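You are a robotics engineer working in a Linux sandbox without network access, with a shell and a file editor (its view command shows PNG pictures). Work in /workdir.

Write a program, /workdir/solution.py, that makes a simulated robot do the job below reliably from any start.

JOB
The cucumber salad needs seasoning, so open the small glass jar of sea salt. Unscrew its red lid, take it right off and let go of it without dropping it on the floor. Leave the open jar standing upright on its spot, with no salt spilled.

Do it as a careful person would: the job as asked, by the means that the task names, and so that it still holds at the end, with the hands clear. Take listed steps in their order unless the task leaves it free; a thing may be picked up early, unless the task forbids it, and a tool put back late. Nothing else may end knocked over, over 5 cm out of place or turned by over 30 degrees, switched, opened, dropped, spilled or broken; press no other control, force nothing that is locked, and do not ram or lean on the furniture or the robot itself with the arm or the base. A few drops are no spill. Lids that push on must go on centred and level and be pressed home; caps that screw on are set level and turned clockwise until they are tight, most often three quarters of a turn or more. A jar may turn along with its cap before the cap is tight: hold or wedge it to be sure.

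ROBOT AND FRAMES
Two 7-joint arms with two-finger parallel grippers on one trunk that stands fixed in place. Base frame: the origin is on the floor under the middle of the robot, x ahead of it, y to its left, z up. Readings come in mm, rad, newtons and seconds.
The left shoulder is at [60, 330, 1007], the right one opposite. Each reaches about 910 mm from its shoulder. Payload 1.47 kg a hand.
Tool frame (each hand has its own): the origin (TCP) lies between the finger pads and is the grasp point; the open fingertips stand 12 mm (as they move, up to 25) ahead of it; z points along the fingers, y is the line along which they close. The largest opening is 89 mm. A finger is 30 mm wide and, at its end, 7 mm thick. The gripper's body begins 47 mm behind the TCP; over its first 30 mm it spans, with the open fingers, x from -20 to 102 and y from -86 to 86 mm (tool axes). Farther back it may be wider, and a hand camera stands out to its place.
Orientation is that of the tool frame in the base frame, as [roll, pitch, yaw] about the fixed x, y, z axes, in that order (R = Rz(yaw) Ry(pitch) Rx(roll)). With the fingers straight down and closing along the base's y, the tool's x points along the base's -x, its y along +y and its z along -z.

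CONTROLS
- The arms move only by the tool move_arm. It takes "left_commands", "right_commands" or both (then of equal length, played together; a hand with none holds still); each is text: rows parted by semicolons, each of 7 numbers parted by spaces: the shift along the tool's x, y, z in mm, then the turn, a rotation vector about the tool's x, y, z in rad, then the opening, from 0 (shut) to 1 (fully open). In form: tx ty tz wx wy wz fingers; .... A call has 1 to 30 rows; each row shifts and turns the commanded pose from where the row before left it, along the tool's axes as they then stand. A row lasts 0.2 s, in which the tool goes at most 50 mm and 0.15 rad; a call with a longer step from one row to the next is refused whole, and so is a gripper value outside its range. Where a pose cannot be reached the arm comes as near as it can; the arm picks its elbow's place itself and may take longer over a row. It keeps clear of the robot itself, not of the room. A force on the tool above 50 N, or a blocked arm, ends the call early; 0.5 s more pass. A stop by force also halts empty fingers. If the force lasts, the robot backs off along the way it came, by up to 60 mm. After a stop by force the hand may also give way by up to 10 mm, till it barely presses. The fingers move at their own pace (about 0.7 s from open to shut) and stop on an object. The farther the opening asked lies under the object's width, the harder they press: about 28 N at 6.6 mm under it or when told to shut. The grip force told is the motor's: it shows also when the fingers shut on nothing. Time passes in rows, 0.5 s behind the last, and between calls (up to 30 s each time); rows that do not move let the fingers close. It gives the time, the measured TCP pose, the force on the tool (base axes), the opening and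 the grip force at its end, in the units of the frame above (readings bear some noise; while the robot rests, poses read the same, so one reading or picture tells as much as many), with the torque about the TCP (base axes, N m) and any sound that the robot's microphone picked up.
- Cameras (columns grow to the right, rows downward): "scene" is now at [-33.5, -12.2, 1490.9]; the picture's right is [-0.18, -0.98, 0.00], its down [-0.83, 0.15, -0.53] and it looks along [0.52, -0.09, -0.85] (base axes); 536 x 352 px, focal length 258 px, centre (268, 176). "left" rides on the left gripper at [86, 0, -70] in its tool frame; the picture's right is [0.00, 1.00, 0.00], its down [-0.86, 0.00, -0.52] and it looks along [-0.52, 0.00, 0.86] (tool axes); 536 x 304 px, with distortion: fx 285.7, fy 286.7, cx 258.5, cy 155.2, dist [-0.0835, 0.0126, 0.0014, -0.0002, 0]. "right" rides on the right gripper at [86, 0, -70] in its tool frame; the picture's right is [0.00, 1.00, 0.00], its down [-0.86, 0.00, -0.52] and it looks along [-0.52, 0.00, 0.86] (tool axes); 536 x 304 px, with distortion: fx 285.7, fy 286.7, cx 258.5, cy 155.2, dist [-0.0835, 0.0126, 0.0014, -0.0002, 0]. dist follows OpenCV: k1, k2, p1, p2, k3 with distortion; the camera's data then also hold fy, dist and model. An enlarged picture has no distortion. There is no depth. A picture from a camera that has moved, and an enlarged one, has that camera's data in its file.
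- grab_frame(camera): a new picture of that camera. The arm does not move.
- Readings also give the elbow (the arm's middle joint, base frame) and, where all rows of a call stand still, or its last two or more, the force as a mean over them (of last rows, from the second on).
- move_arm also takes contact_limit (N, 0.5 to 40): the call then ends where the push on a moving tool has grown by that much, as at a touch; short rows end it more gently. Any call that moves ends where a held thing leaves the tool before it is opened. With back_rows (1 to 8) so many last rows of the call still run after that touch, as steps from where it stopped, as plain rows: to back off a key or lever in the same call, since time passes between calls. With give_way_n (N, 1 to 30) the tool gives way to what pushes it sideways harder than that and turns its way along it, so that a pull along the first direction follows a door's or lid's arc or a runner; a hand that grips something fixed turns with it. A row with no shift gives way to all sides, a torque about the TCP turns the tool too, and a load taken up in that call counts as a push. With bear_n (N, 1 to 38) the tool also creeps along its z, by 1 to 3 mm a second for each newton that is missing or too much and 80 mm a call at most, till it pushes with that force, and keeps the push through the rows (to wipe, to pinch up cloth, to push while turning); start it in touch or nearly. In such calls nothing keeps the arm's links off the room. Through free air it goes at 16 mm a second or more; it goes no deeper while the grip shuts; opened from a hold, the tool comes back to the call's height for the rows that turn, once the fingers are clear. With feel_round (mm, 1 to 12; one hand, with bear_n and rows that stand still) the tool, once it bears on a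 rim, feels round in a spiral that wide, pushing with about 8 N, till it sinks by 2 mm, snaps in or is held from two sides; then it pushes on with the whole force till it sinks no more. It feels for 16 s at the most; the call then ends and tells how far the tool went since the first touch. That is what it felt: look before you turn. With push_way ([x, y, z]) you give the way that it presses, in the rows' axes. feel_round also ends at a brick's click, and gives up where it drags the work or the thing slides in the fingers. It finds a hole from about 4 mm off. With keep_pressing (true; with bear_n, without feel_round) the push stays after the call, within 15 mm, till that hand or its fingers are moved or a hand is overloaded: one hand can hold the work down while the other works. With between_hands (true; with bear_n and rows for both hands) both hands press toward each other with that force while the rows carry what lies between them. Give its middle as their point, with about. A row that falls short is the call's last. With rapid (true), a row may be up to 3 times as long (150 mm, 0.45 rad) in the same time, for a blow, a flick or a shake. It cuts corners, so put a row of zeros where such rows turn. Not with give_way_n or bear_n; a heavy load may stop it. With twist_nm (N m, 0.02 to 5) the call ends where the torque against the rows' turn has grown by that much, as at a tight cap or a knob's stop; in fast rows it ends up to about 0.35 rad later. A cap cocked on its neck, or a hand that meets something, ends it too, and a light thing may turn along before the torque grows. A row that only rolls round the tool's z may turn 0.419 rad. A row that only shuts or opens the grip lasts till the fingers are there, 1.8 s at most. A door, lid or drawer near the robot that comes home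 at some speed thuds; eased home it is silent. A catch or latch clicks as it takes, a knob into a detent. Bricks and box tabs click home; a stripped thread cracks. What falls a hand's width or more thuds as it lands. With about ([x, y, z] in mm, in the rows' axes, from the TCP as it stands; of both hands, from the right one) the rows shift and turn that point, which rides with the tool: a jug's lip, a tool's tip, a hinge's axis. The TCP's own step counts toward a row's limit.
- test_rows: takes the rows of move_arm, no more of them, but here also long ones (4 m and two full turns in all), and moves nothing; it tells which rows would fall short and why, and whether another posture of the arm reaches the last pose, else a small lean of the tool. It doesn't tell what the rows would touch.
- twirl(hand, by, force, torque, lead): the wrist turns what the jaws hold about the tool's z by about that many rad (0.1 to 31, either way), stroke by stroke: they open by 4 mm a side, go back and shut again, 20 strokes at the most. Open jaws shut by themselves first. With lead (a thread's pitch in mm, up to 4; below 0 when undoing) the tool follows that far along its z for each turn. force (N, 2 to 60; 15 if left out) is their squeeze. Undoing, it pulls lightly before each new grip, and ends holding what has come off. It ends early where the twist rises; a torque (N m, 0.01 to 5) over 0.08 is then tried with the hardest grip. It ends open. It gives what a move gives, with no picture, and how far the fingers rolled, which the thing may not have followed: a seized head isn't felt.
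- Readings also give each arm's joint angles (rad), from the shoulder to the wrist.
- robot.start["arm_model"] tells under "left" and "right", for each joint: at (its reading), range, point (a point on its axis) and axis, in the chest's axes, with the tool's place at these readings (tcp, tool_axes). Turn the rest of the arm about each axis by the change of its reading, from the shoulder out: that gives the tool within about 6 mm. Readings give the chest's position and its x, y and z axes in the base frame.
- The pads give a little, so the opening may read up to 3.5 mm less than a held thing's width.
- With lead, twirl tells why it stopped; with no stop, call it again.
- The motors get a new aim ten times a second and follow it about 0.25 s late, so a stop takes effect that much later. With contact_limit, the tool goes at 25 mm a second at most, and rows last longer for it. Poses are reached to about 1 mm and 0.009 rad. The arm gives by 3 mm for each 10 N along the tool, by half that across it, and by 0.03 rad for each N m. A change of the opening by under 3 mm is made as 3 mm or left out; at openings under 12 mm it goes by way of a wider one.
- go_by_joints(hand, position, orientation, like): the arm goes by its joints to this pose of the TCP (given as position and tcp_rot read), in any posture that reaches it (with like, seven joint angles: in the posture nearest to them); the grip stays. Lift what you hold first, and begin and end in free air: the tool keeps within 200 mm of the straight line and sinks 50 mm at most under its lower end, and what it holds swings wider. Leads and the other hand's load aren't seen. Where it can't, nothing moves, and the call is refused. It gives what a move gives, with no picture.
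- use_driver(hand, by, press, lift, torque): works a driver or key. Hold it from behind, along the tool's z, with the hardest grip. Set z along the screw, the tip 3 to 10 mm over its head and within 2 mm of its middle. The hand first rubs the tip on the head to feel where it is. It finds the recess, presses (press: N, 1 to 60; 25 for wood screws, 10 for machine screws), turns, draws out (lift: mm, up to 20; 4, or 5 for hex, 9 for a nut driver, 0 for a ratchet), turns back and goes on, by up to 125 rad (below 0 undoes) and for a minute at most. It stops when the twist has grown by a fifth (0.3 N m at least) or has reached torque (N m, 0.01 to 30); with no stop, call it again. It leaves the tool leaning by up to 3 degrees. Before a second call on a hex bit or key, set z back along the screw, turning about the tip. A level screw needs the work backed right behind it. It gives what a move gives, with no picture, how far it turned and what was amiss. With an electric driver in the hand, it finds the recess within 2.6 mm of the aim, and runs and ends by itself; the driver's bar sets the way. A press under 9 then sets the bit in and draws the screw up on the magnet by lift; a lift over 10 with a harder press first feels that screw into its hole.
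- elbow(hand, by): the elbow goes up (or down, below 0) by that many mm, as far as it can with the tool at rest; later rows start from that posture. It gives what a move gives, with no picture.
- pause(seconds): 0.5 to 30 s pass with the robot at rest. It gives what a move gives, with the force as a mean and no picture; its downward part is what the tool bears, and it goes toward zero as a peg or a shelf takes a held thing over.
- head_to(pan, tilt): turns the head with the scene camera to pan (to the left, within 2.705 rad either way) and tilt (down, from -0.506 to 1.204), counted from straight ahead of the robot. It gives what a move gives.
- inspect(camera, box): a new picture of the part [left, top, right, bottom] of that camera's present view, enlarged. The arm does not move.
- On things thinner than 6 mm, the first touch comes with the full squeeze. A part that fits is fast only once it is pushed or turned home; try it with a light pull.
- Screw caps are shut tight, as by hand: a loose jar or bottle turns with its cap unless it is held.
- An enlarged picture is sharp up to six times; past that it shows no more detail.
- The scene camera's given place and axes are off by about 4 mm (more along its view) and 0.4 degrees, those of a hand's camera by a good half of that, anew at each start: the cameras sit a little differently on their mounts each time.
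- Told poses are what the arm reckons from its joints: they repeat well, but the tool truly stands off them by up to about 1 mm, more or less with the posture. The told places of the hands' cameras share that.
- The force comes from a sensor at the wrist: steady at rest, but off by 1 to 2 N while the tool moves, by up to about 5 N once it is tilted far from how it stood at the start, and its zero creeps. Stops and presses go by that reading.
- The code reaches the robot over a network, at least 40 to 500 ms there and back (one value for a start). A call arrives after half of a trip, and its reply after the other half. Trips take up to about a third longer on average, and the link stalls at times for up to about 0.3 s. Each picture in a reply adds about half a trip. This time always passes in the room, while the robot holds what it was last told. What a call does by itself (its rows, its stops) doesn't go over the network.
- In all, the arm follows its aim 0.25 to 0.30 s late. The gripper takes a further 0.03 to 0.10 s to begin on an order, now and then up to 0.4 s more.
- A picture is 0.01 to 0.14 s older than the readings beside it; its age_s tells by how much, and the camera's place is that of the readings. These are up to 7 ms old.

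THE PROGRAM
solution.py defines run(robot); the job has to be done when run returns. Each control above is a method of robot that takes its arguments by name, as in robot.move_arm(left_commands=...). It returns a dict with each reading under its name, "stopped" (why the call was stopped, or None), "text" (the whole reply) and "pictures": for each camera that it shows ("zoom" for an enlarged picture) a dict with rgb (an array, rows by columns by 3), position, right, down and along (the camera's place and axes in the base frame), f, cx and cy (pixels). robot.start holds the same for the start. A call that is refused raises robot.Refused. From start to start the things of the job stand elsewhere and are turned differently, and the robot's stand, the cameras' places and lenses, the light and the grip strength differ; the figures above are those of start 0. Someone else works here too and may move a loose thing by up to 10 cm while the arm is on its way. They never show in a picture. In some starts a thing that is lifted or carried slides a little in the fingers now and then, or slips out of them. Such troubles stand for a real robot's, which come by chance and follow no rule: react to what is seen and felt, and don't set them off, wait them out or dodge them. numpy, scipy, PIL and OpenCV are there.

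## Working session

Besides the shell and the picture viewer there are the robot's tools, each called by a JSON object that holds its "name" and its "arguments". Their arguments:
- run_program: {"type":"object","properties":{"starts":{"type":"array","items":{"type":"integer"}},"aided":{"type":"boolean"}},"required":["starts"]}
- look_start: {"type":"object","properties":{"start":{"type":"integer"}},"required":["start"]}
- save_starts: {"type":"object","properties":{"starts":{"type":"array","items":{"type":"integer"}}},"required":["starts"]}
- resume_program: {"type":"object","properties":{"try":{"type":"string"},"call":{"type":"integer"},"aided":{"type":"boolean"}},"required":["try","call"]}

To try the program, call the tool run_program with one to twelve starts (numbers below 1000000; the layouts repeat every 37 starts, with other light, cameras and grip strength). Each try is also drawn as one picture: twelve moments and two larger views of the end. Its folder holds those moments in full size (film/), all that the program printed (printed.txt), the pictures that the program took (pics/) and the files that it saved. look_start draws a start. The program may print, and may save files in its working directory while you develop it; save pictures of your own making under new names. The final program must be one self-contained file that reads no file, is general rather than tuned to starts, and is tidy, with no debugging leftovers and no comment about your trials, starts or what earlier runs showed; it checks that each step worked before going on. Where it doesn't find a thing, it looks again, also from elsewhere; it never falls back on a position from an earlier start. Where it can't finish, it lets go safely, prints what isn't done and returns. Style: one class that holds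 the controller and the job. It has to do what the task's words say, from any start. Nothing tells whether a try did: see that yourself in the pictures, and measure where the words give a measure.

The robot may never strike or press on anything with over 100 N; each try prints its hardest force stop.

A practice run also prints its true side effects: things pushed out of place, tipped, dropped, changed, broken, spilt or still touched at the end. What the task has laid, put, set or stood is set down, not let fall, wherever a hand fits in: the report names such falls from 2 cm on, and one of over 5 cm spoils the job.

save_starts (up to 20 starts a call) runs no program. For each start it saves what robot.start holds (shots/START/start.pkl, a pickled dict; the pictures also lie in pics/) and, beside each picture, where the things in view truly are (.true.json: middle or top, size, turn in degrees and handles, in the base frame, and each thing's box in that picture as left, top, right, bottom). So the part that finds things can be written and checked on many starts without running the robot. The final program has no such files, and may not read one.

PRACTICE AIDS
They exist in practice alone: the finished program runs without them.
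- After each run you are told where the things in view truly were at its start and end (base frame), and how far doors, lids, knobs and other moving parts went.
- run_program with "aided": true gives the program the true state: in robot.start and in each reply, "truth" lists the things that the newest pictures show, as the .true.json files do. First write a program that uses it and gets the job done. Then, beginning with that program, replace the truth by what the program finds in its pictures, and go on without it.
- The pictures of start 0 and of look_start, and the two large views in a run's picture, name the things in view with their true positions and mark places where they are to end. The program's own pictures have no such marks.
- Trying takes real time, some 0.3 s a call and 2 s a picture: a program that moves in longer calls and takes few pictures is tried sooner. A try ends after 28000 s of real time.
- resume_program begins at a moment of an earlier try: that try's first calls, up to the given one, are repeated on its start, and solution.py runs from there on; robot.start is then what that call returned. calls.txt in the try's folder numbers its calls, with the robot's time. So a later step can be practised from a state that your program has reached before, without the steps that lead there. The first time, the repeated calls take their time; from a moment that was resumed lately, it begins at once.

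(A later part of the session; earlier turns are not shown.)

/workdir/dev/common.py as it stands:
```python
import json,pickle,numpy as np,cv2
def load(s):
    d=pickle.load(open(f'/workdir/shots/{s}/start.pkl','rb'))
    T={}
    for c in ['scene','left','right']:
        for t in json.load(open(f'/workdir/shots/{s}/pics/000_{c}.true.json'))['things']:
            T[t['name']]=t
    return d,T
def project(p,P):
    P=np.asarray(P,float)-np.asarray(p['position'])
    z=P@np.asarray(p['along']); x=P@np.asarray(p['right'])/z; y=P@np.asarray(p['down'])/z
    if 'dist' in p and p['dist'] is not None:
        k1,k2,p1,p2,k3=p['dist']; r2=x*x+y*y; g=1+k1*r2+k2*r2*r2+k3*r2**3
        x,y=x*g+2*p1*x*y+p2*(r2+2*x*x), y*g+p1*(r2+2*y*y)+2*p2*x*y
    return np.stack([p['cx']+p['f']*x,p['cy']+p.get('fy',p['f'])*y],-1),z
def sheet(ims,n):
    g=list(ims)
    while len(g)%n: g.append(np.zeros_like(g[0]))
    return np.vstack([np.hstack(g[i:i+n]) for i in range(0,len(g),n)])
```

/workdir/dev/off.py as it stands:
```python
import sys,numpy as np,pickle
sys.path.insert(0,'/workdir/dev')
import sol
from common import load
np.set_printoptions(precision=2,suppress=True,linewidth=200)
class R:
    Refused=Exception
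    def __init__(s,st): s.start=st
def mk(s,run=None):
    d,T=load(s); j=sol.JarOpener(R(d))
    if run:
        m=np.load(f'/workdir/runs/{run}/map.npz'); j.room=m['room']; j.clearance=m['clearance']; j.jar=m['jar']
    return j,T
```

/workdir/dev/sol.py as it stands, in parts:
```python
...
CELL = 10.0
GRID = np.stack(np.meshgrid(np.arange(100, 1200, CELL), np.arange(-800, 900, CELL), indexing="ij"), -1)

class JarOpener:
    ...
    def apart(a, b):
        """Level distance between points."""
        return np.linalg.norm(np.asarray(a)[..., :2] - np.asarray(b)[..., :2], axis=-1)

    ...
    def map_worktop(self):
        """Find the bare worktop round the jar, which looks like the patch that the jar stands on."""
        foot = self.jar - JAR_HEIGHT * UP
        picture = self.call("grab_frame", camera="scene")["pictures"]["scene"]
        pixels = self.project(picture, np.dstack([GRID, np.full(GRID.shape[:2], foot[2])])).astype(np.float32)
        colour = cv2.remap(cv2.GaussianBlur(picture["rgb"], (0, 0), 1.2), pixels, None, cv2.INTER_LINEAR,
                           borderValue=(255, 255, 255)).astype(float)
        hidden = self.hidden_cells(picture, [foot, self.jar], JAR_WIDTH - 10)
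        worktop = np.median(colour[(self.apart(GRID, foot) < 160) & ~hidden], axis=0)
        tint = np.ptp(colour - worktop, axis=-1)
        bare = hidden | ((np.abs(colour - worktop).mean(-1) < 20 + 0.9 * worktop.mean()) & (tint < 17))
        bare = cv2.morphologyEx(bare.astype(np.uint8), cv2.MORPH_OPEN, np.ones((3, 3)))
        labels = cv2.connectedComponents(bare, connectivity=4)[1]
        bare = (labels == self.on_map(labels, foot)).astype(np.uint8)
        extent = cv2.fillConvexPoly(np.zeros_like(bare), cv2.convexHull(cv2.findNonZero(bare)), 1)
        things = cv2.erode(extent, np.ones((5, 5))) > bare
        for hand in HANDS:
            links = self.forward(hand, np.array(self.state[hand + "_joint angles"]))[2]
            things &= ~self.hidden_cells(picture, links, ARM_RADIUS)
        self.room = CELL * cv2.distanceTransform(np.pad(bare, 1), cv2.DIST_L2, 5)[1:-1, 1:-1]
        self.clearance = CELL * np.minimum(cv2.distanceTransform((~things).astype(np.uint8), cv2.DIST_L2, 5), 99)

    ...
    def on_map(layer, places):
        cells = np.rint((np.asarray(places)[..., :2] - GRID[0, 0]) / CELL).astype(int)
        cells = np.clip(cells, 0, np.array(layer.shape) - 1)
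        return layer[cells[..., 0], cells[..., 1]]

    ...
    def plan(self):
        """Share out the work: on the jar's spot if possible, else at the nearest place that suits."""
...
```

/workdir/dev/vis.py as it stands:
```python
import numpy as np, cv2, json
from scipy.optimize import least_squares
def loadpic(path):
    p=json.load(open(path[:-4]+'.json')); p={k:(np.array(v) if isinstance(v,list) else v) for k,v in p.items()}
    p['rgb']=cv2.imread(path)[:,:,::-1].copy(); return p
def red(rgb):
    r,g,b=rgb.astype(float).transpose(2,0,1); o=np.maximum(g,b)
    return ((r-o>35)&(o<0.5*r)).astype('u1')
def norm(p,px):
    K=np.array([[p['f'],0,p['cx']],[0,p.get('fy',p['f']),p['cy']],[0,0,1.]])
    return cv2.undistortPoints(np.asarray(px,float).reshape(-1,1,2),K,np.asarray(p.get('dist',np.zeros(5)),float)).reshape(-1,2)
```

```bash
cd /workdir/dev; cat >> off.py <<'E'
from vis import loadpic
import glob,cv2
def remap(s,run,jar=None):
    j,T=mk(s,run)
    if jar is not None: j.jar=np.array(jar,float)
    f=sorted(glob.glob(f'/workdir/runs/{run}/pics/00[4-9]_scene.png'))[0]; p=loadpic(f)
    j.robot.grab_frame=lambda camera:{'pictures':{'scene':p}}
    for h in sol.HANDS: j.state[h+'_joint angles']=[*sol.PARKED,0]
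    j.map_worktop(); return j,T,p
def showmap(j):
    im=np.dstack([np.clip(j.room,0,200),(j.room>80)*120,(j.clearance==0)*255]).astype('u1')[::-1,::-1]
    return cv2.resize(im,None,fx=3,fy=3,interpolation=0)
E
python - <<'E'
from off import *
from common import sheet
import time
ims=[]
for s in (0,1,2,4,6,25):
    j,T,p=remap(s,f'006_start{s}'); ims.append(showmap(j))
    j0=j.jar.copy()
    for d in [(0,0)]+[(100*np.cos(a),100*np.sin(a)) for a in np.arange(8)*np.pi/4]:
        j.jar=j0+[*d,0]; t=time.time()
        try:
            j.plan(); print(s,j.jar.round(),'room',j.on_map(j.room,j.jar).round(),j.holder,j.carrier,{h:round(np.degrees(v)) for h,v in j.heading.items()},j.work_place,j.lid_place,'%.1f'%(time.time()-t))
        except RuntimeError as e: print(s,j.jar.round(),'room',j.on_map(j.room,j.jar).round(),'FAIL',time.time()-t)
cv2.imwrite('m.png',sheet(ims,3))
E
```

```text
0 [ 376. -106. 1021.] room 90.0 left left {'left': -82} None [ 510. -120.] 0.0
0 [ 476. -106. 1021.] room 190.0 left left {'left': -96} None [ 600. -160.] 0.0
0 [ 446.  -36. 1021.] room 160.0 left left {'left': -107} None [ 460. -170.] 0.0
0 [ 376.   -6. 1021.] room 90.0 right right {'right': 94} None [480.  80.] 0.0
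0 [ 305.  -36. 1021.] room 10.0 right right {'right': 93} [ 400.    -40.   1020.79] [440.  90.] 0.0
0 [ 276. -106. 1021.] room 0.0 left left {'left': -95} None [ 410. -140.] 0.0
0 [ 305. -177. 1021.] room 10.0 left left {'left': -106} [ 400.   -180.   1020.79] [ 530. -240.] 0.0
0 [ 376. -206. 1021.] room 90.0 left left {'left': -99} None [ 500. -260.] 0.0
0 [ 446. -177. 1021.] room 160.0 left left {'left': -91} None [ 580. -210.] 0.0
1 [ 582. -285. 1025.] room 190.0 left left {'left': -79} None [ 460. -350.] 0.0
1 [ 682. -285. 1025.] room 190.0 left left {'left': -66} [ 640.   -280.   1025.22] [ 530. -360.] 0.0
1 [ 653. -214. 1025.] room 260.0 left left {'left': -72} None [ 540. -290.] 0.0
1 [ 582. -185. 1025.] room 240.0 left left {'left': -80} None [ 580. -320.] 0.0
1 [ 511. -214. 1025.] room 170.0 left left {'left': -87} None [ 630. -280.] 0.0
1 [ 482. -285. 1025.] room 140.0 left left {'left': -91} None [ 620. -310.] 0.0
1 [ 511. -355. 1025.] room 110.0 left left {'left': -84} None [ 660. -350.] 0.0
1 [ 582. -385. 1025.] room 90.0 right right {'right': 58} [ 500.    -60.   1025.22] [540.  70.] 0.9
1 [ 653. -355. 1025.] room 110.0 right right {'right': 58} [ 500.    -60.   1025.22] [540.  70.] 3.6
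2 [ 661. -109. 1023.] room 260.0 left left {'left': -71} [ 620.   -140.   1022.57] [ 510. -220.] 0.0
2 [ 761. -109. 1023.] room 260.0 left left {'left': -59} [ 620.   -140.   1022.57] [ 510. -230.] 0.0
2 [ 732.  -39. 1023.] room 330.0 left left {'left': -67} [ 620.   -140.   1022.57] [ 510. -220.] 0.0
2 [ 661.   -9. 1023.] room 310.0 right right {'right': 65} [ 560.     20.   1022.57] [520. 150.] 0.0
2 [ 591.  -39. 1023.] room 240.0 right right {'right': 69} [ 540.      0.   1022.57] [580. 130.] 0.0
2 [ 561. -109. 1023.] room 210.0 left left {'left': -89} None [ 640. -220.] 0.0
2 [ 591. -180. 1023.] room 190.0 left left {'left': -79} None [ 470. -250.] 0.0
2 [ 661. -209. 1023.] room 160.0 left left {'left': -71} None [ 530. -270.] 0.0
2 [ 732. -180. 1023.] room 190.0 left left {'left': -62} [ 620.   -180.   1022.57] [ 500. -260.] 0.0
4 [ 827.  -71. 1021.] room 320.0 left left {'left': -55} [ 620.   -140.   1021.15] [ 540. -250.] 0.0
4 [ 927.  -71. 1021.] room 270.0 FAIL 2.1498091220855713
4 [ 898.   -0. 1021.] room 254.0 FAIL 3.789607286453247
4 [ 827.   29. 1021.] room 220.0 right right {'right': 55} [ 620.    140.   1021.15] [580. 270.] 0.0
4 [ 757.   -0. 1021.] room 260.0 left left {'left': -58} [ 600.   -100.   1021.15] [ 560. -230.] 0.0
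4 [ 727.  -71. 1021.] room 336.0 left left {'left': -63} [ 620.   -140.   1021.15] [ 540. -250.] 0.0
4 [ 757. -142. 1021.] room 280.0 left left {'left': -59} [ 620.   -140.   1021.15] [ 540. -250.] 0.0
4 [ 827. -171. 1021.] room 250.0 right right {'right': 53} [ 560.     20.   1021.15] [600. 150.] 0.0
4 [ 898. -142. 1021.] room 280.0 right right {'right': 51} [ 560.     20.   1021.15] [600. 150.] 0.0
6 [ 541.  423. 1030.] room 280.0 right right {'right': 77} None [430. 500.] 0.0
6 [ 641.  423. 1030.] room 210.0 right left {'right': 75, 'left': -32} [ 580.   400.  1030.3] [580. 660.] 0.1
6 [ 612.  493. 1030.] room 280.0 right left {'right': 81, 'left': -25} [ 500.   460.  1030.3] [530. 720.] 0.4
6 [ 541.  523. 1030.] room 274.0 right left {'right': 81, 'left': -23} [ 500.   460.  1030.3] [650. 440.] 0.2
6 [ 471.  493. 1030.] room 230.0 right left {'right': 85, 'left': -26} [ 440.   480.  1030.3] [560. 600.] 0.0
6 [ 441.  423. 1030.] room 210.0 right right {'right': 88} None [510. 540.] 0.0
6 [ 471.  352. 1030.] room 182.0 right right {'right': 89} None [540. 470.] 0.0
6 [ 541.  323. 1030.] room 210.0 right right {'right': 82} None [430. 400.] 0.0
6 [ 612.  352. 1030.] room 182.0 right right {'right': 72} None [530. 460.] 0.0
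25 [ 355.  -55. 1033.] room 70.0 left left {'left': -99} None [ 480. -110.] 0.0
25 [ 455.  -55. 1033.] room 170.0 left left {'left': -87} None [ 470. -190.] 0.0
25 [ 426.   15. 1033.] room 140.0 right right {'right': 88} None [440. 150.] 0.0
25 [ 355.   45. 1033.] room 70.0 right right {'right': 98} None [460. 130.] 0.0
25 [ 285.   15. 1033.] room 0.0 right right {'right': 100} [ 400.     20.   1033.22] [440. 150.] 0.0
25 [ 255.  -55. 1033.] room 0.0 left left {'left': -106} [ 400.    -60.   1033.22] [ 440. -190.] 0.0
25 [ 285. -126. 1033.] room 0.0 left left {'left': -99} None [ 410. -180.] 0.0
25 [ 355. -155. 1033.] room 70.0 left left {'left': -100} None [ 480. -210.] 0.0
25 [ 426. -126. 1033.] room 140.0 left left {'left': -92} None [ 550. -180.] 0.0
```

View /workdir/dev/m.png

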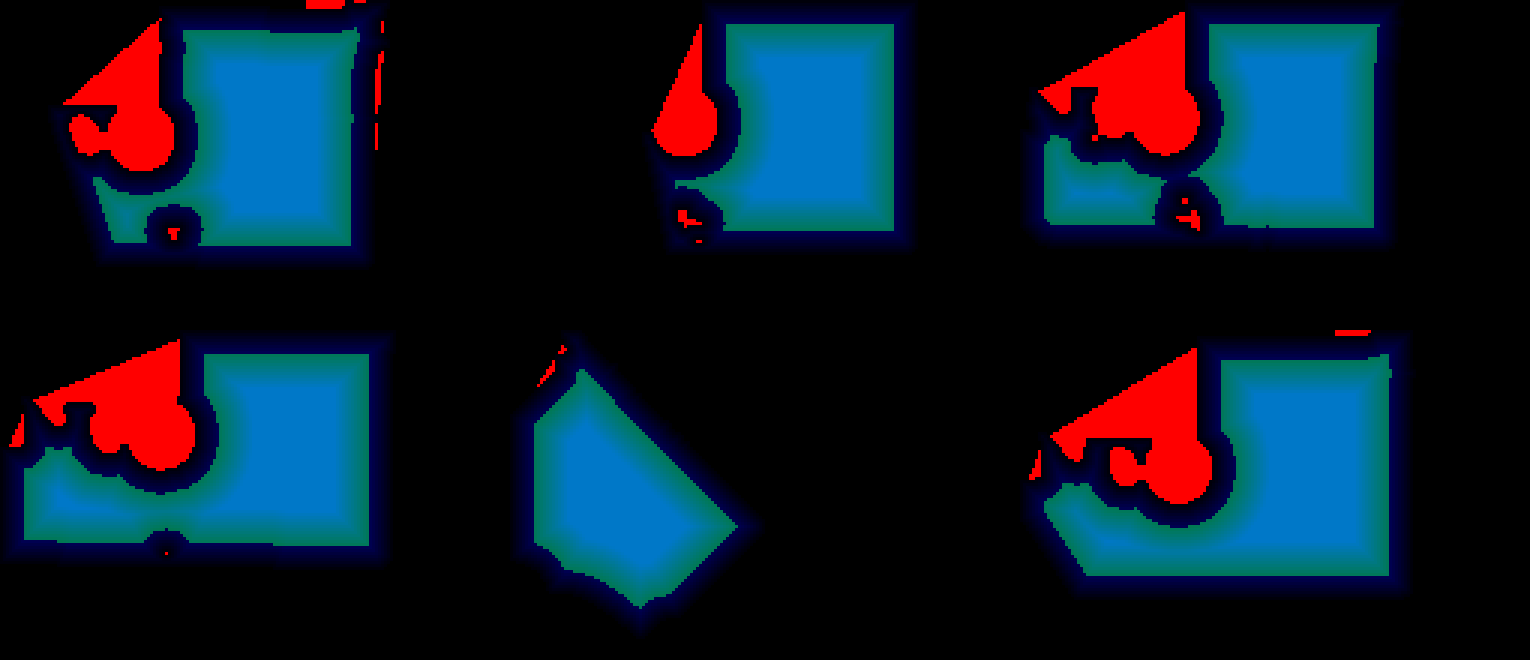

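```bash
cd /workdir/dev; python - <<'E'
from off import *
from common import sheet
ims=[]
for s in (0,1,2,6):
    j,T,p=remap(s,f'006_start{s}')
    px=j.project(p,np.dstack([sol.GRID,np.full(sol.GRID.shape[:2],j.jar[2]-106)])).astype('f4')
    c=cv2.remap(cv2.GaussianBlur(p['rgb'],(0,0),1.2),px,None,cv2.INTER_LINEAR)
    w=np.median(c[j.room>80],axis=0)
    blob=(j.clearance==0)&(sol.GRID[...,0]<500)
    pl=j.apart(sol.GRID,T['salad plate']['centre'])<90 if 'salad plate' in T else blob
    print(s,'worktop',w,'blob',c[blob].max(0) if blob.any() else None,'plate',np.percentile(c[pl],[5,50],axis=0).ravel())
    ims.append(cv2.resize(p['rgb'][...,::-1],None,fx=1.4,fy=1.4))
cv2.imwrite('m.png',sheet(ims,2))
E
```

```text
0 worktop [27. 23. 17.] blob [77 71 63] plate [66.  60.5 53.  70.  64.  57. ]
1 worktop [25. 19. 12.] blob [63 55 46] plate [49.3 44.3 34.3 57.5 51.  40.5]
2 worktop [32. 28. 21.] blob [73 68 58] plate [60.5  55.75 47.5  67.5  63.   54.  ]Traceback (most recent call last):
  File "<stdin>", line 11, in <module>
    return _quantile_unchecked(
        a, q, axis, out, overwrite_input, method, keepdims, weights)
    return _ureduce(a,
                    func=_quantile_ureduce_func,
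    ...<5 lines>...
                    overwrite_input=overwrite_input,
                    method=method)
    r = func(a, **kwargs)
    result = _quantile(arr,
                       quantiles=q,
    ...<2 lines>...
                       out=out,
                       weights=wgt)
    previous = arr[previous_indexes]
               ~~~^^^^^^^^^^^^^^^^^^
IndexError: index 0 is out of bounds for axis 0 with size 0
```

View /workdir/dev/m.png

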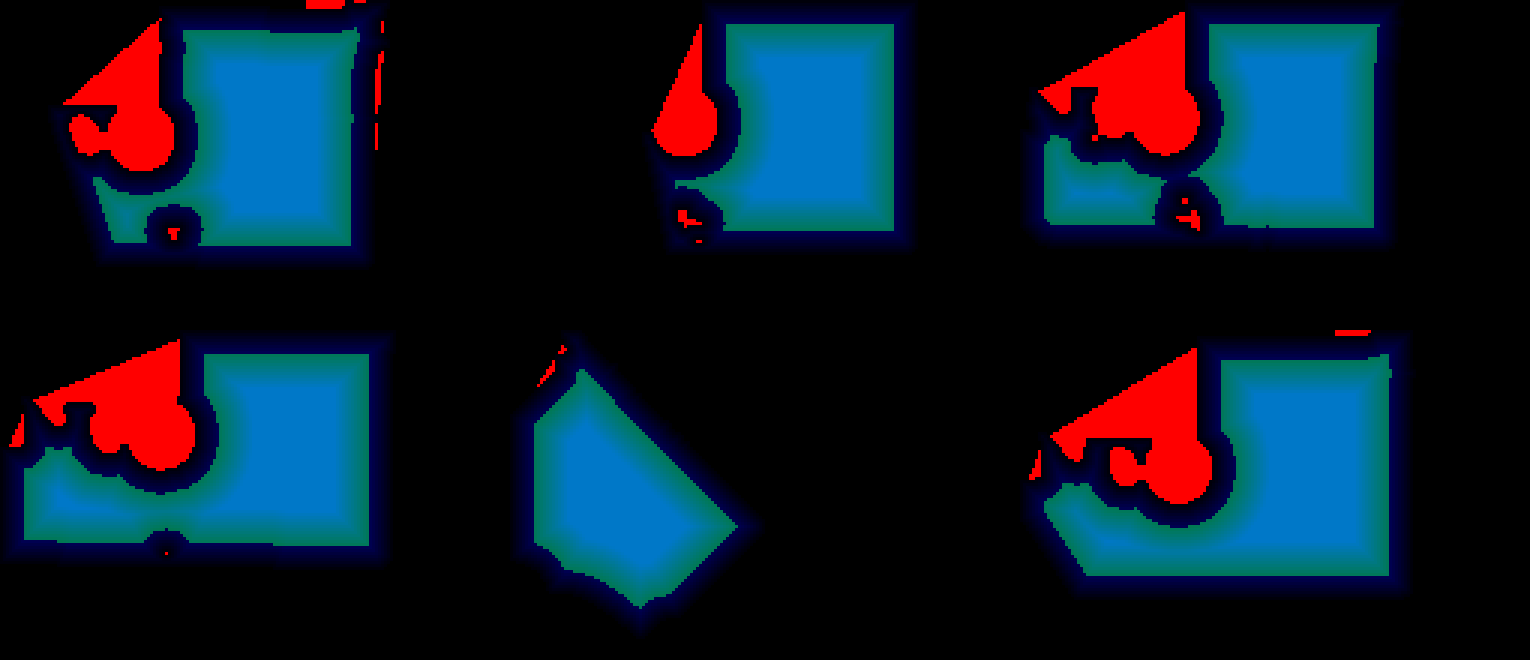

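```bash
cd /workdir/dev; python - <<'E'
from off import *
from common import sheet
ims=[]
for s in (0,1,2,6):
    j,T,p=remap(s,f'006_start{s}')
    ims.append(cv2.resize((255*(p['rgb'][...,::-1]/255.)**0.7).astype('u1'),None,fx=1.4,fy=1.4))
cv2.imwrite('m.png',sheet(ims,2))
E
```

```text
(no output)
```

View /workdir/dev/m.png

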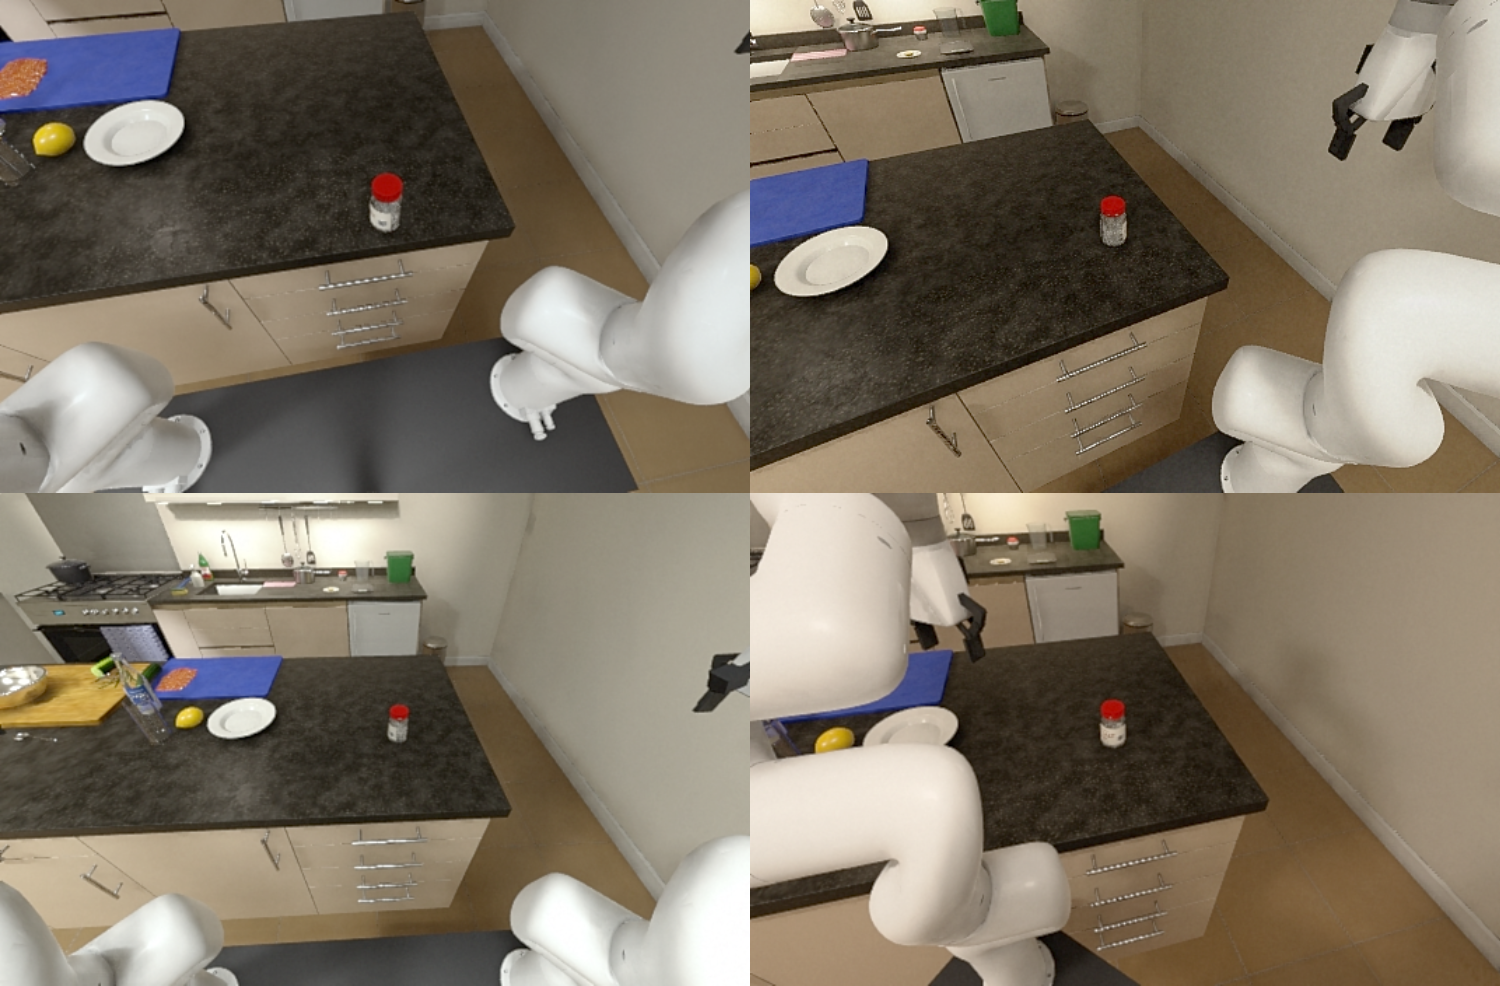

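```bash
cd /workdir; python - <<'E'
s=open('dev/sol.py').read()
def rep(old,new):
    global s
    assert s.count(old)==1,(s.count(old),old)
    s=s.replace(old,new)
rep("< 20 + 0.9 * worktop.mean())","< 30 + 1.6 * worktop.mean())")
rep("np.arange(100, 1200, CELL), np.arange(-800, 900, CELL)","np.arange(100, 1200, CELL), np.arange(-1000, 1000, CELL)")
open('dev/sol.py','w').write(s)
E
cat dev/sol.py dev/spy.py > solution.py; python -c "import solution"
```

```text
(no output)
```

{"name": "run_program", "arguments": {"starts": [6,3,7,8,9,10,11,12,13,14,15,16], "aided": true}}

```text
start 6: the program ran to its end; ended at 93 s after 60 calls; force stops 0; side effects: none; picture: runs/007_start6/film.png
truly, at the start (base frame, mm): salt jar middle [537.0, 425.0, 971.0], turned -111.0 degrees; red lid middle [537.0, 425.0, 1019.0], turned -111.0 degrees
truly, at the end (base frame, mm): salt jar middle [538.0, 425.0, 971.0], turned -112.0 degrees; red lid middle [431.0, 500.0, 927.0], turned 132.0 degrees; top end island unit drawer middle [507.0, 422.0, 788.0], slid to 0.0 (shut 0.0, open 475.0); salad plate middle [285.0, 851.0, 932.0], turned -45.0 degrees
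truly, parts that move: top end island unit drawer slides from 0 (shut) to 475 (open) mm: 0 at the start, 0 to 0 on the way, 0 at the end; second end island unit drawer slides from 0 (shut) to 475 (open) mm: 0 at the start, 0 to 0 on the way, 0 at the end
    PLAN holder right carrier right {'right': 77} work None lid [430. 500.] 0.0s
The jar stands open on its spot and its lid lies on the worktop.

start 3: the program ran to its end; ended at 109 s after 74 calls; force stops 0; side effects: none; picture: runs/007_start3/film.png
truly, at the start (base frame, mm): salt jar middle [791.0, -12.0, 971.0], turned 177.0 degrees
truly, at the end (base frame, mm): salt jar middle [789.0, -12.0, 971.0], turned 179.0 degrees; top end island unit drawer middle [607.0, -160.0, 788.0], slid to 0.0 (shut 0.0, open 475.0)
truly, parts that move: top end island unit drawer slides from 0 (shut) to 475 (open) mm: 0 at the start, 0 to 0 on the way, 0 at the end; second end island unit drawer slides from 0 (shut) to 475 (open) mm: 0 at the start, 0 to 0 on the way, 0 at the end
    PLAN holder right carrier right {'right': 54} work [ 600.   100.  1029.7] lid [520. 210.] 0.0s
The jar stands open on its spot and its lid lies on the worktop.

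start 7: the program ran to its end; ended at 108 s after 61 calls; force stops 0; side effects: none; picture: runs/007_start7/film.png
truly, at the start (base frame, mm): salt jar middle [598.0, -201.0, 971.0], turned 171.0 degrees; red lid middle [598.0, -201.0, 1019.0], turned 171.0 degrees
truly, at the end (base frame, mm): salt jar middle [601.0, -200.0, 971.0], turned 174.0 degrees; red lid middle [480.0, -269.0, 927.0], turned 59.0 degrees; top end island unit drawer middle [607.0, -110.0, 788.0], slid to 0.0 (shut 0.0, open 475.0)
truly, parts that move: top end island unit drawer slides from 0 (shut) to 475 (open) mm: 0 at the start, 0 to 0 on the way, 0 at the end; second end island unit drawer slides from 0 (shut) to 475 (open) mm: 0 at the start, 0 to 0 on the way, 0 at the end
    PLAN holder left carrier left {'left': -79} work None lid [ 480. -270.] 0.0s
The jar stands open on its spot and its lid lies on the worktop.

start 8: the program ran to its end; ended at 89 s after 59 calls; force stops 0; side effects: none; picture: runs/007_start8/film.png
truly, at the start (base frame, mm): salt jar middle [479.0, -87.0, 971.0], turned 30.0 degrees; red lid middle [479.0, -87.0, 1019.0], turned 30.0 degrees
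truly, at the end (base frame, mm): salt jar middle [478.0, -87.0, 971.0], turned 30.0 degrees; red lid middle [610.0, -119.0, 927.0], turned -85.0 degrees; top end island unit drawer middle [607.0, -110.0, 788.0], slid to 0.0 (shut 0.0, open 475.0)
truly, parts that move: top end island unit drawer slides from 0 (shut) to 475 (open) mm: 0 at the start, 0 to 0 on the way, 0 at the end; second end island unit drawer slides from 0 (shut) to 475 (open) mm: 0 at the start, 0 to 0 on the way, 0 at the end; third end island unit drawer slides from 0 (shut) to 475 (open) mm: 0 at the start, 0 to 0 on the way, 0 at the end
    PLAN holder left carrier left {'left': -85} work None lid [ 610. -120.] 0.0s
The jar stands open on its spot and its lid lies on the worktop.

start 9: the program ran to its end; ended at 83 s after 59 calls; force stops 0; side effects: none; picture: runs/007_start9/film.png
truly, at the start (base frame, mm): salt jar middle [646.0, 182.0, 971.0], turned 162.0 degrees; red lid middle [646.0, 182.0, 1019.0], turned 162.0 degrees
truly, at the end (base frame, mm): salt jar middle [644.0, 183.0, 971.0], turned 163.0 degrees; red lid middle [560.0, 281.0, 927.0], turned 48.0 degrees; salad plate middle [803.0, 300.0, 932.0], turned -90.0 degrees; top end island unit drawer middle [657.0, -160.0, 788.0], slid to 0.0 (shut 0.0, open 475.0)
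truly, parts that move: top end island unit drawer slides from 0 (shut) to 475 (open) mm: 0 at the start, 0 to 0 on the way, 0 at the end; second end island unit drawer slides from 0 (shut) to 475 (open) mm: 0 at the start, 0 to 0 on the way, 0 at the end
    PLAN holder right carrier right {'right': 72} work None lid [560. 280.] 0.0s
    59 LOOK right (-18.0, -19.5) None  [556. 270. 966.]:0.73 [558. 250. 986.]:0.37 [ 640.  182. 1029.]:1.00 [ 556.  215. 1027.]:0.87 [ 973.  476. 1048.]:0.60
Stopped, as the open jar is not to be seen standing on its spot.
Not done, or not seen to be done: leave the open jar on its spot.

start 10: the program ran to its end; ended at 97 s after 59 calls; force stops 0; side effects: none; picture: runs/007_start10/film.png
truly, at the start (base frame, mm): salt jar middle [450.0, -169.0, 971.0], turned 46.0 degrees; red lid middle [450.0, -169.0, 1019.0], turned 46.0 degrees
truly, at the end (base frame, mm): salt jar middle [450.0, -169.0, 971.0], turned 46.0 degrees; red lid middle [579.0, -200.0, 927.0], turned -68.0 degrees; top end island unit drawer middle [607.0, -60.0, 788.0], slid to 0.0 (shut 0.0, open 475.0)
truly, parts that move: top end island unit drawer slides from 0 (shut) to 475 (open) mm: 0 at the start, 0 to 0 on the way, 0 at the end; second end island unit drawer slides from 0 (shut) to 475 (open) mm: 0 at the start, 0 to 0 on the way, 0 at the end
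    PLAN holder left carrier left {'left': -91} work None lid [ 580. -200.] 0.0s
The jar stands open on its spot and its lid lies on the worktop.

start 11: the program ran to its end; ended at 90 s after 57 calls; force stops 0; side effects: none; picture: runs/007_start11/film.png
truly, at the start (base frame, mm): salt jar middle [484.0, 46.0, 971.0], turned 77.0 degrees; red lid middle [484.0, 46.0, 1019.0], turned 77.0 degrees
truly, at the end (base frame, mm): salt jar middle [485.0, 46.0, 971.0], turned 77.0 degrees; red lid middle [580.0, 149.0, 927.0], turned -39.0 degrees; top end island unit drawer middle [557.0, -110.0, 788.0], slid to 0.0 (shut 0.0, open 475.0); salad plate middle [703.0, 350.0, 932.0], turned -90.0 degrees
truly, parts that move: top end island unit drawer slides from 0 (shut) to 475 (open) mm: 0 at the start, 0 to 0 on the way, 0 at the end; second end island unit drawer slides from 0 (shut) to 475 (open) mm: 0 at the start, 0 to 0 on the way, 0 at the end
    PLAN holder right carrier right {'right': 84} work None lid [580. 150.] 0.0s
    48 LOOK right (-18.0, -19.5) None  [ 486.   49. 1025.]:0.63 [516. 310. 837.]:0.47 [600. 377. 757.]:0.45 [790. 745. 285.]:0.65
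    50 LOOK left (0.0, -19.5) None  [473.  34. 985.]:0.62
    51 LOOK right (0.0, -19.5) None  [ 492.   44. 1028.]:0.27 [800. 768. 254.]:0.62 [613. 423. 707.]:0.35 [525. 384. 770.]:0.20
Stopped, as the lid is not to be seen on the jar.
Not done, or not seen to be done: take the lid off, lay it on the worktop, leave the open jar on its spot.

start 12: the program ran to its end; ended at 107 s after 71 calls; force stops 0; side effects: none; picture: runs/007_start12/film.png
truly, at the start (base frame, mm): salt jar middle [780.0, 93.0, 971.0], turned 66.0 degrees
truly, at the end (base frame, mm): salt jar middle [779.0, 90.0, 971.0], turned 72.0 degrees; top end island unit drawer middle [657.0, -110.0, 788.0], slid to 0.0 (shut 0.0, open 475.0); red lid middle [539.0, 249.0, 927.0], turned -48.0 degrees
truly, parts that move: top end island unit drawer slides from 0 (shut) to 475 (open) mm: 0 at the start, 0 to 0 on the way, 0 at the end; second end island unit drawer slides from 0 (shut) to 475 (open) mm: 0 at the start, 0 to 0 on the way, 0 at the end
    PLAN holder right carrier right {'right': 57} work [ 620.   140.  1029.6] lid [540. 250.] 0.0s
The jar stands open on its spot and its lid lies on the worktop.

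start 13: the program ran to its end; ended at 88 s after 61 calls; force stops 0; side effects: none; picture: runs/007_start13/film.png
truly, at the start (base frame, mm): salt jar middle [493.0, -266.0, 971.0], turned -124.0 degrees; red lid middle [493.0, -266.0, 1019.0], turned -124.0 degrees
truly, at the end (base frame, mm): salt jar middle [492.0, -266.0, 971.0], turned -125.0 degrees; red lid middle [629.0, -291.0, 927.0], turned 119.0 degrees; top end island unit drawer middle [557.0, -160.0, 788.0], slid to 0.0 (shut 0.0, open 475.0)
truly, parts that move: top end island unit drawer slides from 0 (shut) to 475 (open) mm: 0 at the start, 0 to 0 on the way, 0 at the end; second end island unit drawer slides from 0 (shut) to 475 (open) mm: 0 at the start, 0 to 0 on the way, 0 at the end
    PLAN holder left carrier left {'left': -89} work None lid [ 630. -290.] 0.0s
The jar stands open on its spot and its lid lies on the worktop.

start 14: the program ran to its end; ended at 104 s after 62 calls; force stops 0; side effects: none; picture: runs/007_start14/film.png
truly, at the start (base frame, mm): salt jar middle [640.0, 119.0, 971.0], turned -25.0 degrees; red lid middle [640.0, 119.0, 1019.0], turned -25.0 degrees; top end island unit drawer middle [607.0, -160.0, 788.0], slid to 0.0 (shut 0.0, open 475.0)
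truly, at the end (base frame, mm): salt jar middle [638.0, 120.0, 971.0], turned -25.0 degrees; red lid middle [541.0, 211.0, 927.0], turned -140.0 degrees; top end island unit drawer middle [607.0, -160.0, 788.0], slid to 0.0 (shut 0.0, open 475.0); salad plate middle [753.0, 300.0, 932.0], turned -90.0 degrees
truly, parts that move: top end island unit drawer slides from 0 (shut) to 475 (open) mm: 0 at the start, 0 to 0 on the way, 0 at the end; second end island unit drawer slides from 0 (shut) to 475 (open) mm: 0 at the start, 0 to 0 on the way, 0 at the end
    PLAN holder right carrier right {'right': 73} work None lid [540. 210.] 0.0s
The jar stands open on its spot and its lid lies on the worktop.

start 15: the program ran to its end; ended at 81 s after 59 calls; force stops 0; side effects: none; picture: runs/007_start15/film.png
truly, at the start (base frame, mm): salt jar middle [429.0, -203.0, 971.0], turned 97.0 degrees; red lid middle [429.0, -203.0, 1019.0], turned 97.0 degrees
truly, at the end (base frame, mm): salt jar middle [429.0, -203.0, 971.0], turned 97.0 degrees; red lid middle [560.0, -250.0, 927.0], turned -17.0 degrees; top end island unit drawer middle [557.0, -110.0, 788.0], slid to 0.0 (shut 0.0, open 475.0)
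truly, parts that move: top end island unit drawer slides from 0 (shut) to 475 (open) mm: 0 at the start, 0 to 0 on the way, 0 at the end; second end island unit drawer slides from 0 (shut) to 475 (open) mm: 0 at the start, 0 to 0 on the way, 0 at the end
    PLAN holder left carrier left {'left': -94} work None lid [ 560. -250.] 0.0s
The jar stands open on its spot and its lid lies on the worktop.

start 16: the program ran to its end; ended at 82 s after 59 calls; force stops 0; side effects: none; picture: runs/007_start16/film.png
truly, at the start (base frame, mm): salt jar middle [607.0, 215.0, 971.0], turned -128.0 degrees; red lid middle [607.0, 215.0, 1019.0], turned -128.0 degrees; tall glass middle [730.0, 585.0, 995.0], turned -90.0 degrees
truly, at the end (base frame, mm): salt jar middle [608.0, 215.0, 971.0], turned -129.0 degrees; red lid middle [551.0, 330.0, 927.0], turned 116.0 degrees; salad plate middle [803.0, 350.0, 932.0], turned -90.0 degrees; lemon middle [800.0, 520.0, 948.0], turned -50.0 degrees; tall glass middle [730.0, 585.0, 995.0], turned -90.0 degrees; top end island unit drawer middle [657.0, -110.0, 788.0], slid to 0.0 (shut 0.0, open 475.0)
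truly, parts that move: top end island unit drawer slides from 0 (shut) to 475 (open) mm: 0 at the start, 0 to 0 on the way, 0 at the end; second end island unit drawer slides from 0 (shut) to 475 (open) mm: 0 at the start, 0 to 0 on the way, 0 at the end
    PLAN holder right carrier right {'right': 78} work None lid [550. 330.] 0.0s
    50 LOOK right (-18.0, -19.5) None  [ 601.  205. 1042.]:0.28 [1740. 1551.  719.]:0.78 [2335. 2079.  610.]:0.65 [ 388. 1763. -711.]:0.52 [1821. 1795.  698.]:0.70
    52 LOOK left (0.0, -19.5) None  [543. 331. 932.]:1.00 [592. 202. 988.]:0.58
    53 LOOK right (0.0, -19.5) None  [ 601.  205. 1019.]:0.22 [1162.  877.  899.]:0.68 [ 471. 1107.  -14.]:0.38 [2336. 2077.  584.]:0.72
Stopped, as the lid is not to be seen on the jar.
Not done, or not seen to be done: take the lid off, lay it on the worktop, leave the open jar on its spot.
```

```bash
cd /workdir; ls runs/007_start9/pics | grep png | tail -8; ls runs/007_start11/pics | grep png | tail -12;  ls runs/007_start16/pics | grep png | tail -12; tail -12 runs/007_start11/calls.txt; python - <<'E'
import cv2,glob,numpy as np,sys
sys.path.insert(0,'dev')
from common import sheet
fs=[sorted(glob.glob('runs/007_start9/pics/05*_right.png'))[-1],sorted(glob.glob('runs/007_start9/pics/05*_zoom.png'))[-1],'runs/007_start11/pics/048_right.png',glob.glob('runs/007_start16/pics/0[45][90]_right.png')[0],'runs/007_start11/pics/050_left.png',sorted(glob.glob('runs/007_start8/pics/04*_left.png'))[-1]]
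print(fs)
ims=[cv2.resize((255*(cv2.imread(f)/255.)**0.7).astype('u1'),(750,426)) for f in fs]
cv2.imwrite('dev/m.png',sheet(ims,2))
E
```

```text
028_left.png
029_right.png
059_right.png
060_left.png
061_zoom.png
070_right.png
071_zoom.png
072_zoom.png
010_zoom.png
013_right.png
014_zoom.png
016_right.png
019_right.png
022_right.png
025_right.png
029_left.png
030_right.png
061_right.png
063_left.png
064_right.png
009_zoom.png
011_right.png
012_zoom.png
015_right.png
017_right.png
020_right.png
023_right.png
027_left.png
028_right.png
060_right.png
062_left.png
063_right.png
46 77.0 s move_arm
47 78.7 s move_arm
48 78.9 s grab_frame
49 80.7 s move_arm
50 80.8 s grab_frame
51 81.1 s grab_frame
52 82.1 s move_arm
53 83.2 s move_arm
54 84.4 s move_arm
55 85.7 s move_arm
56 87.4 s move_arm
57 89.5 s move_armTraceback (most recent call last):
  File "<stdin>", line 4, in <module>
IndexError: list index out of range
```

View /workdir/dev/m.png

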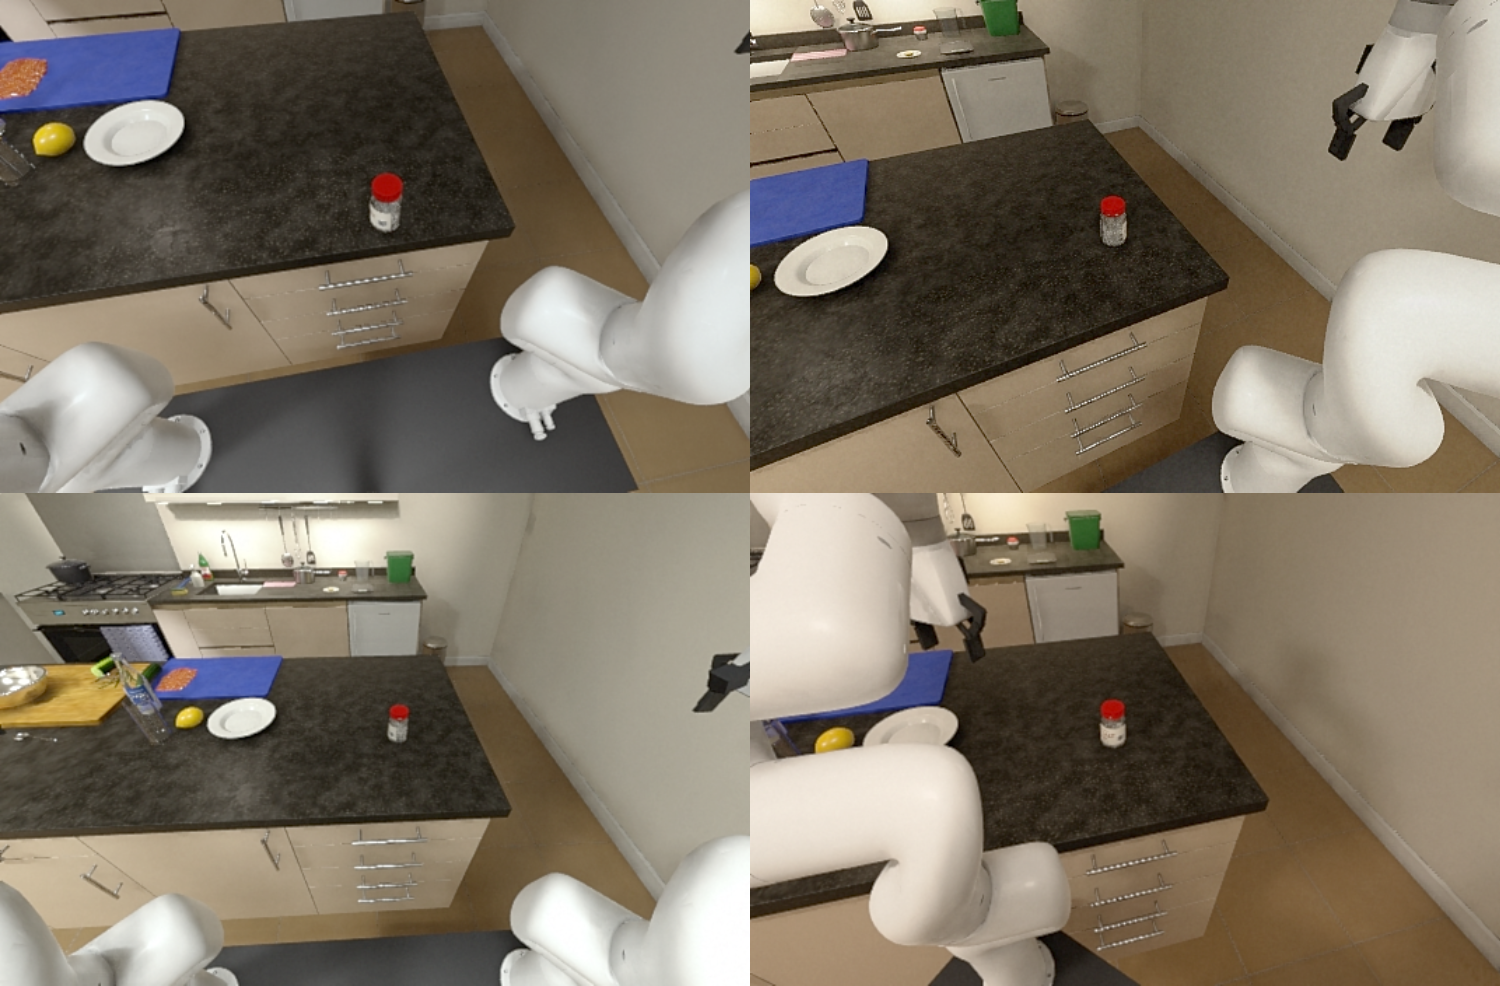

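```bash
cd /workdir; cat > dev/show.py <<'E'
import cv2,glob,numpy as np,sys
sys.path.insert(0,'/workdir/dev')
from common import sheet
n=int(sys.argv[1]); W=1500//n; H=int(W*0.57)
ims=[]
for a in sys.argv[2:]:
    r,p=a.split(':'); f=f'/workdir/runs/{r}/pics/{p}.png'
    im=cv2.resize((255*(cv2.imread(f)/255.)**0.7).astype('u1'),(W,H)); cv2.putText(im,a,(5,18),0,0.5,(0,255,255),1); ims.append(im)
cv2.imwrite('/workdir/dev/m.png',sheet(ims,n))
E
python dev/show.py 2 007_start9:070_right 007_start9:072_zoom 007_start11:061_right 007_start16:060_right 007_start11:063_left 007_start9:059_right
```

```text
(no output)
```

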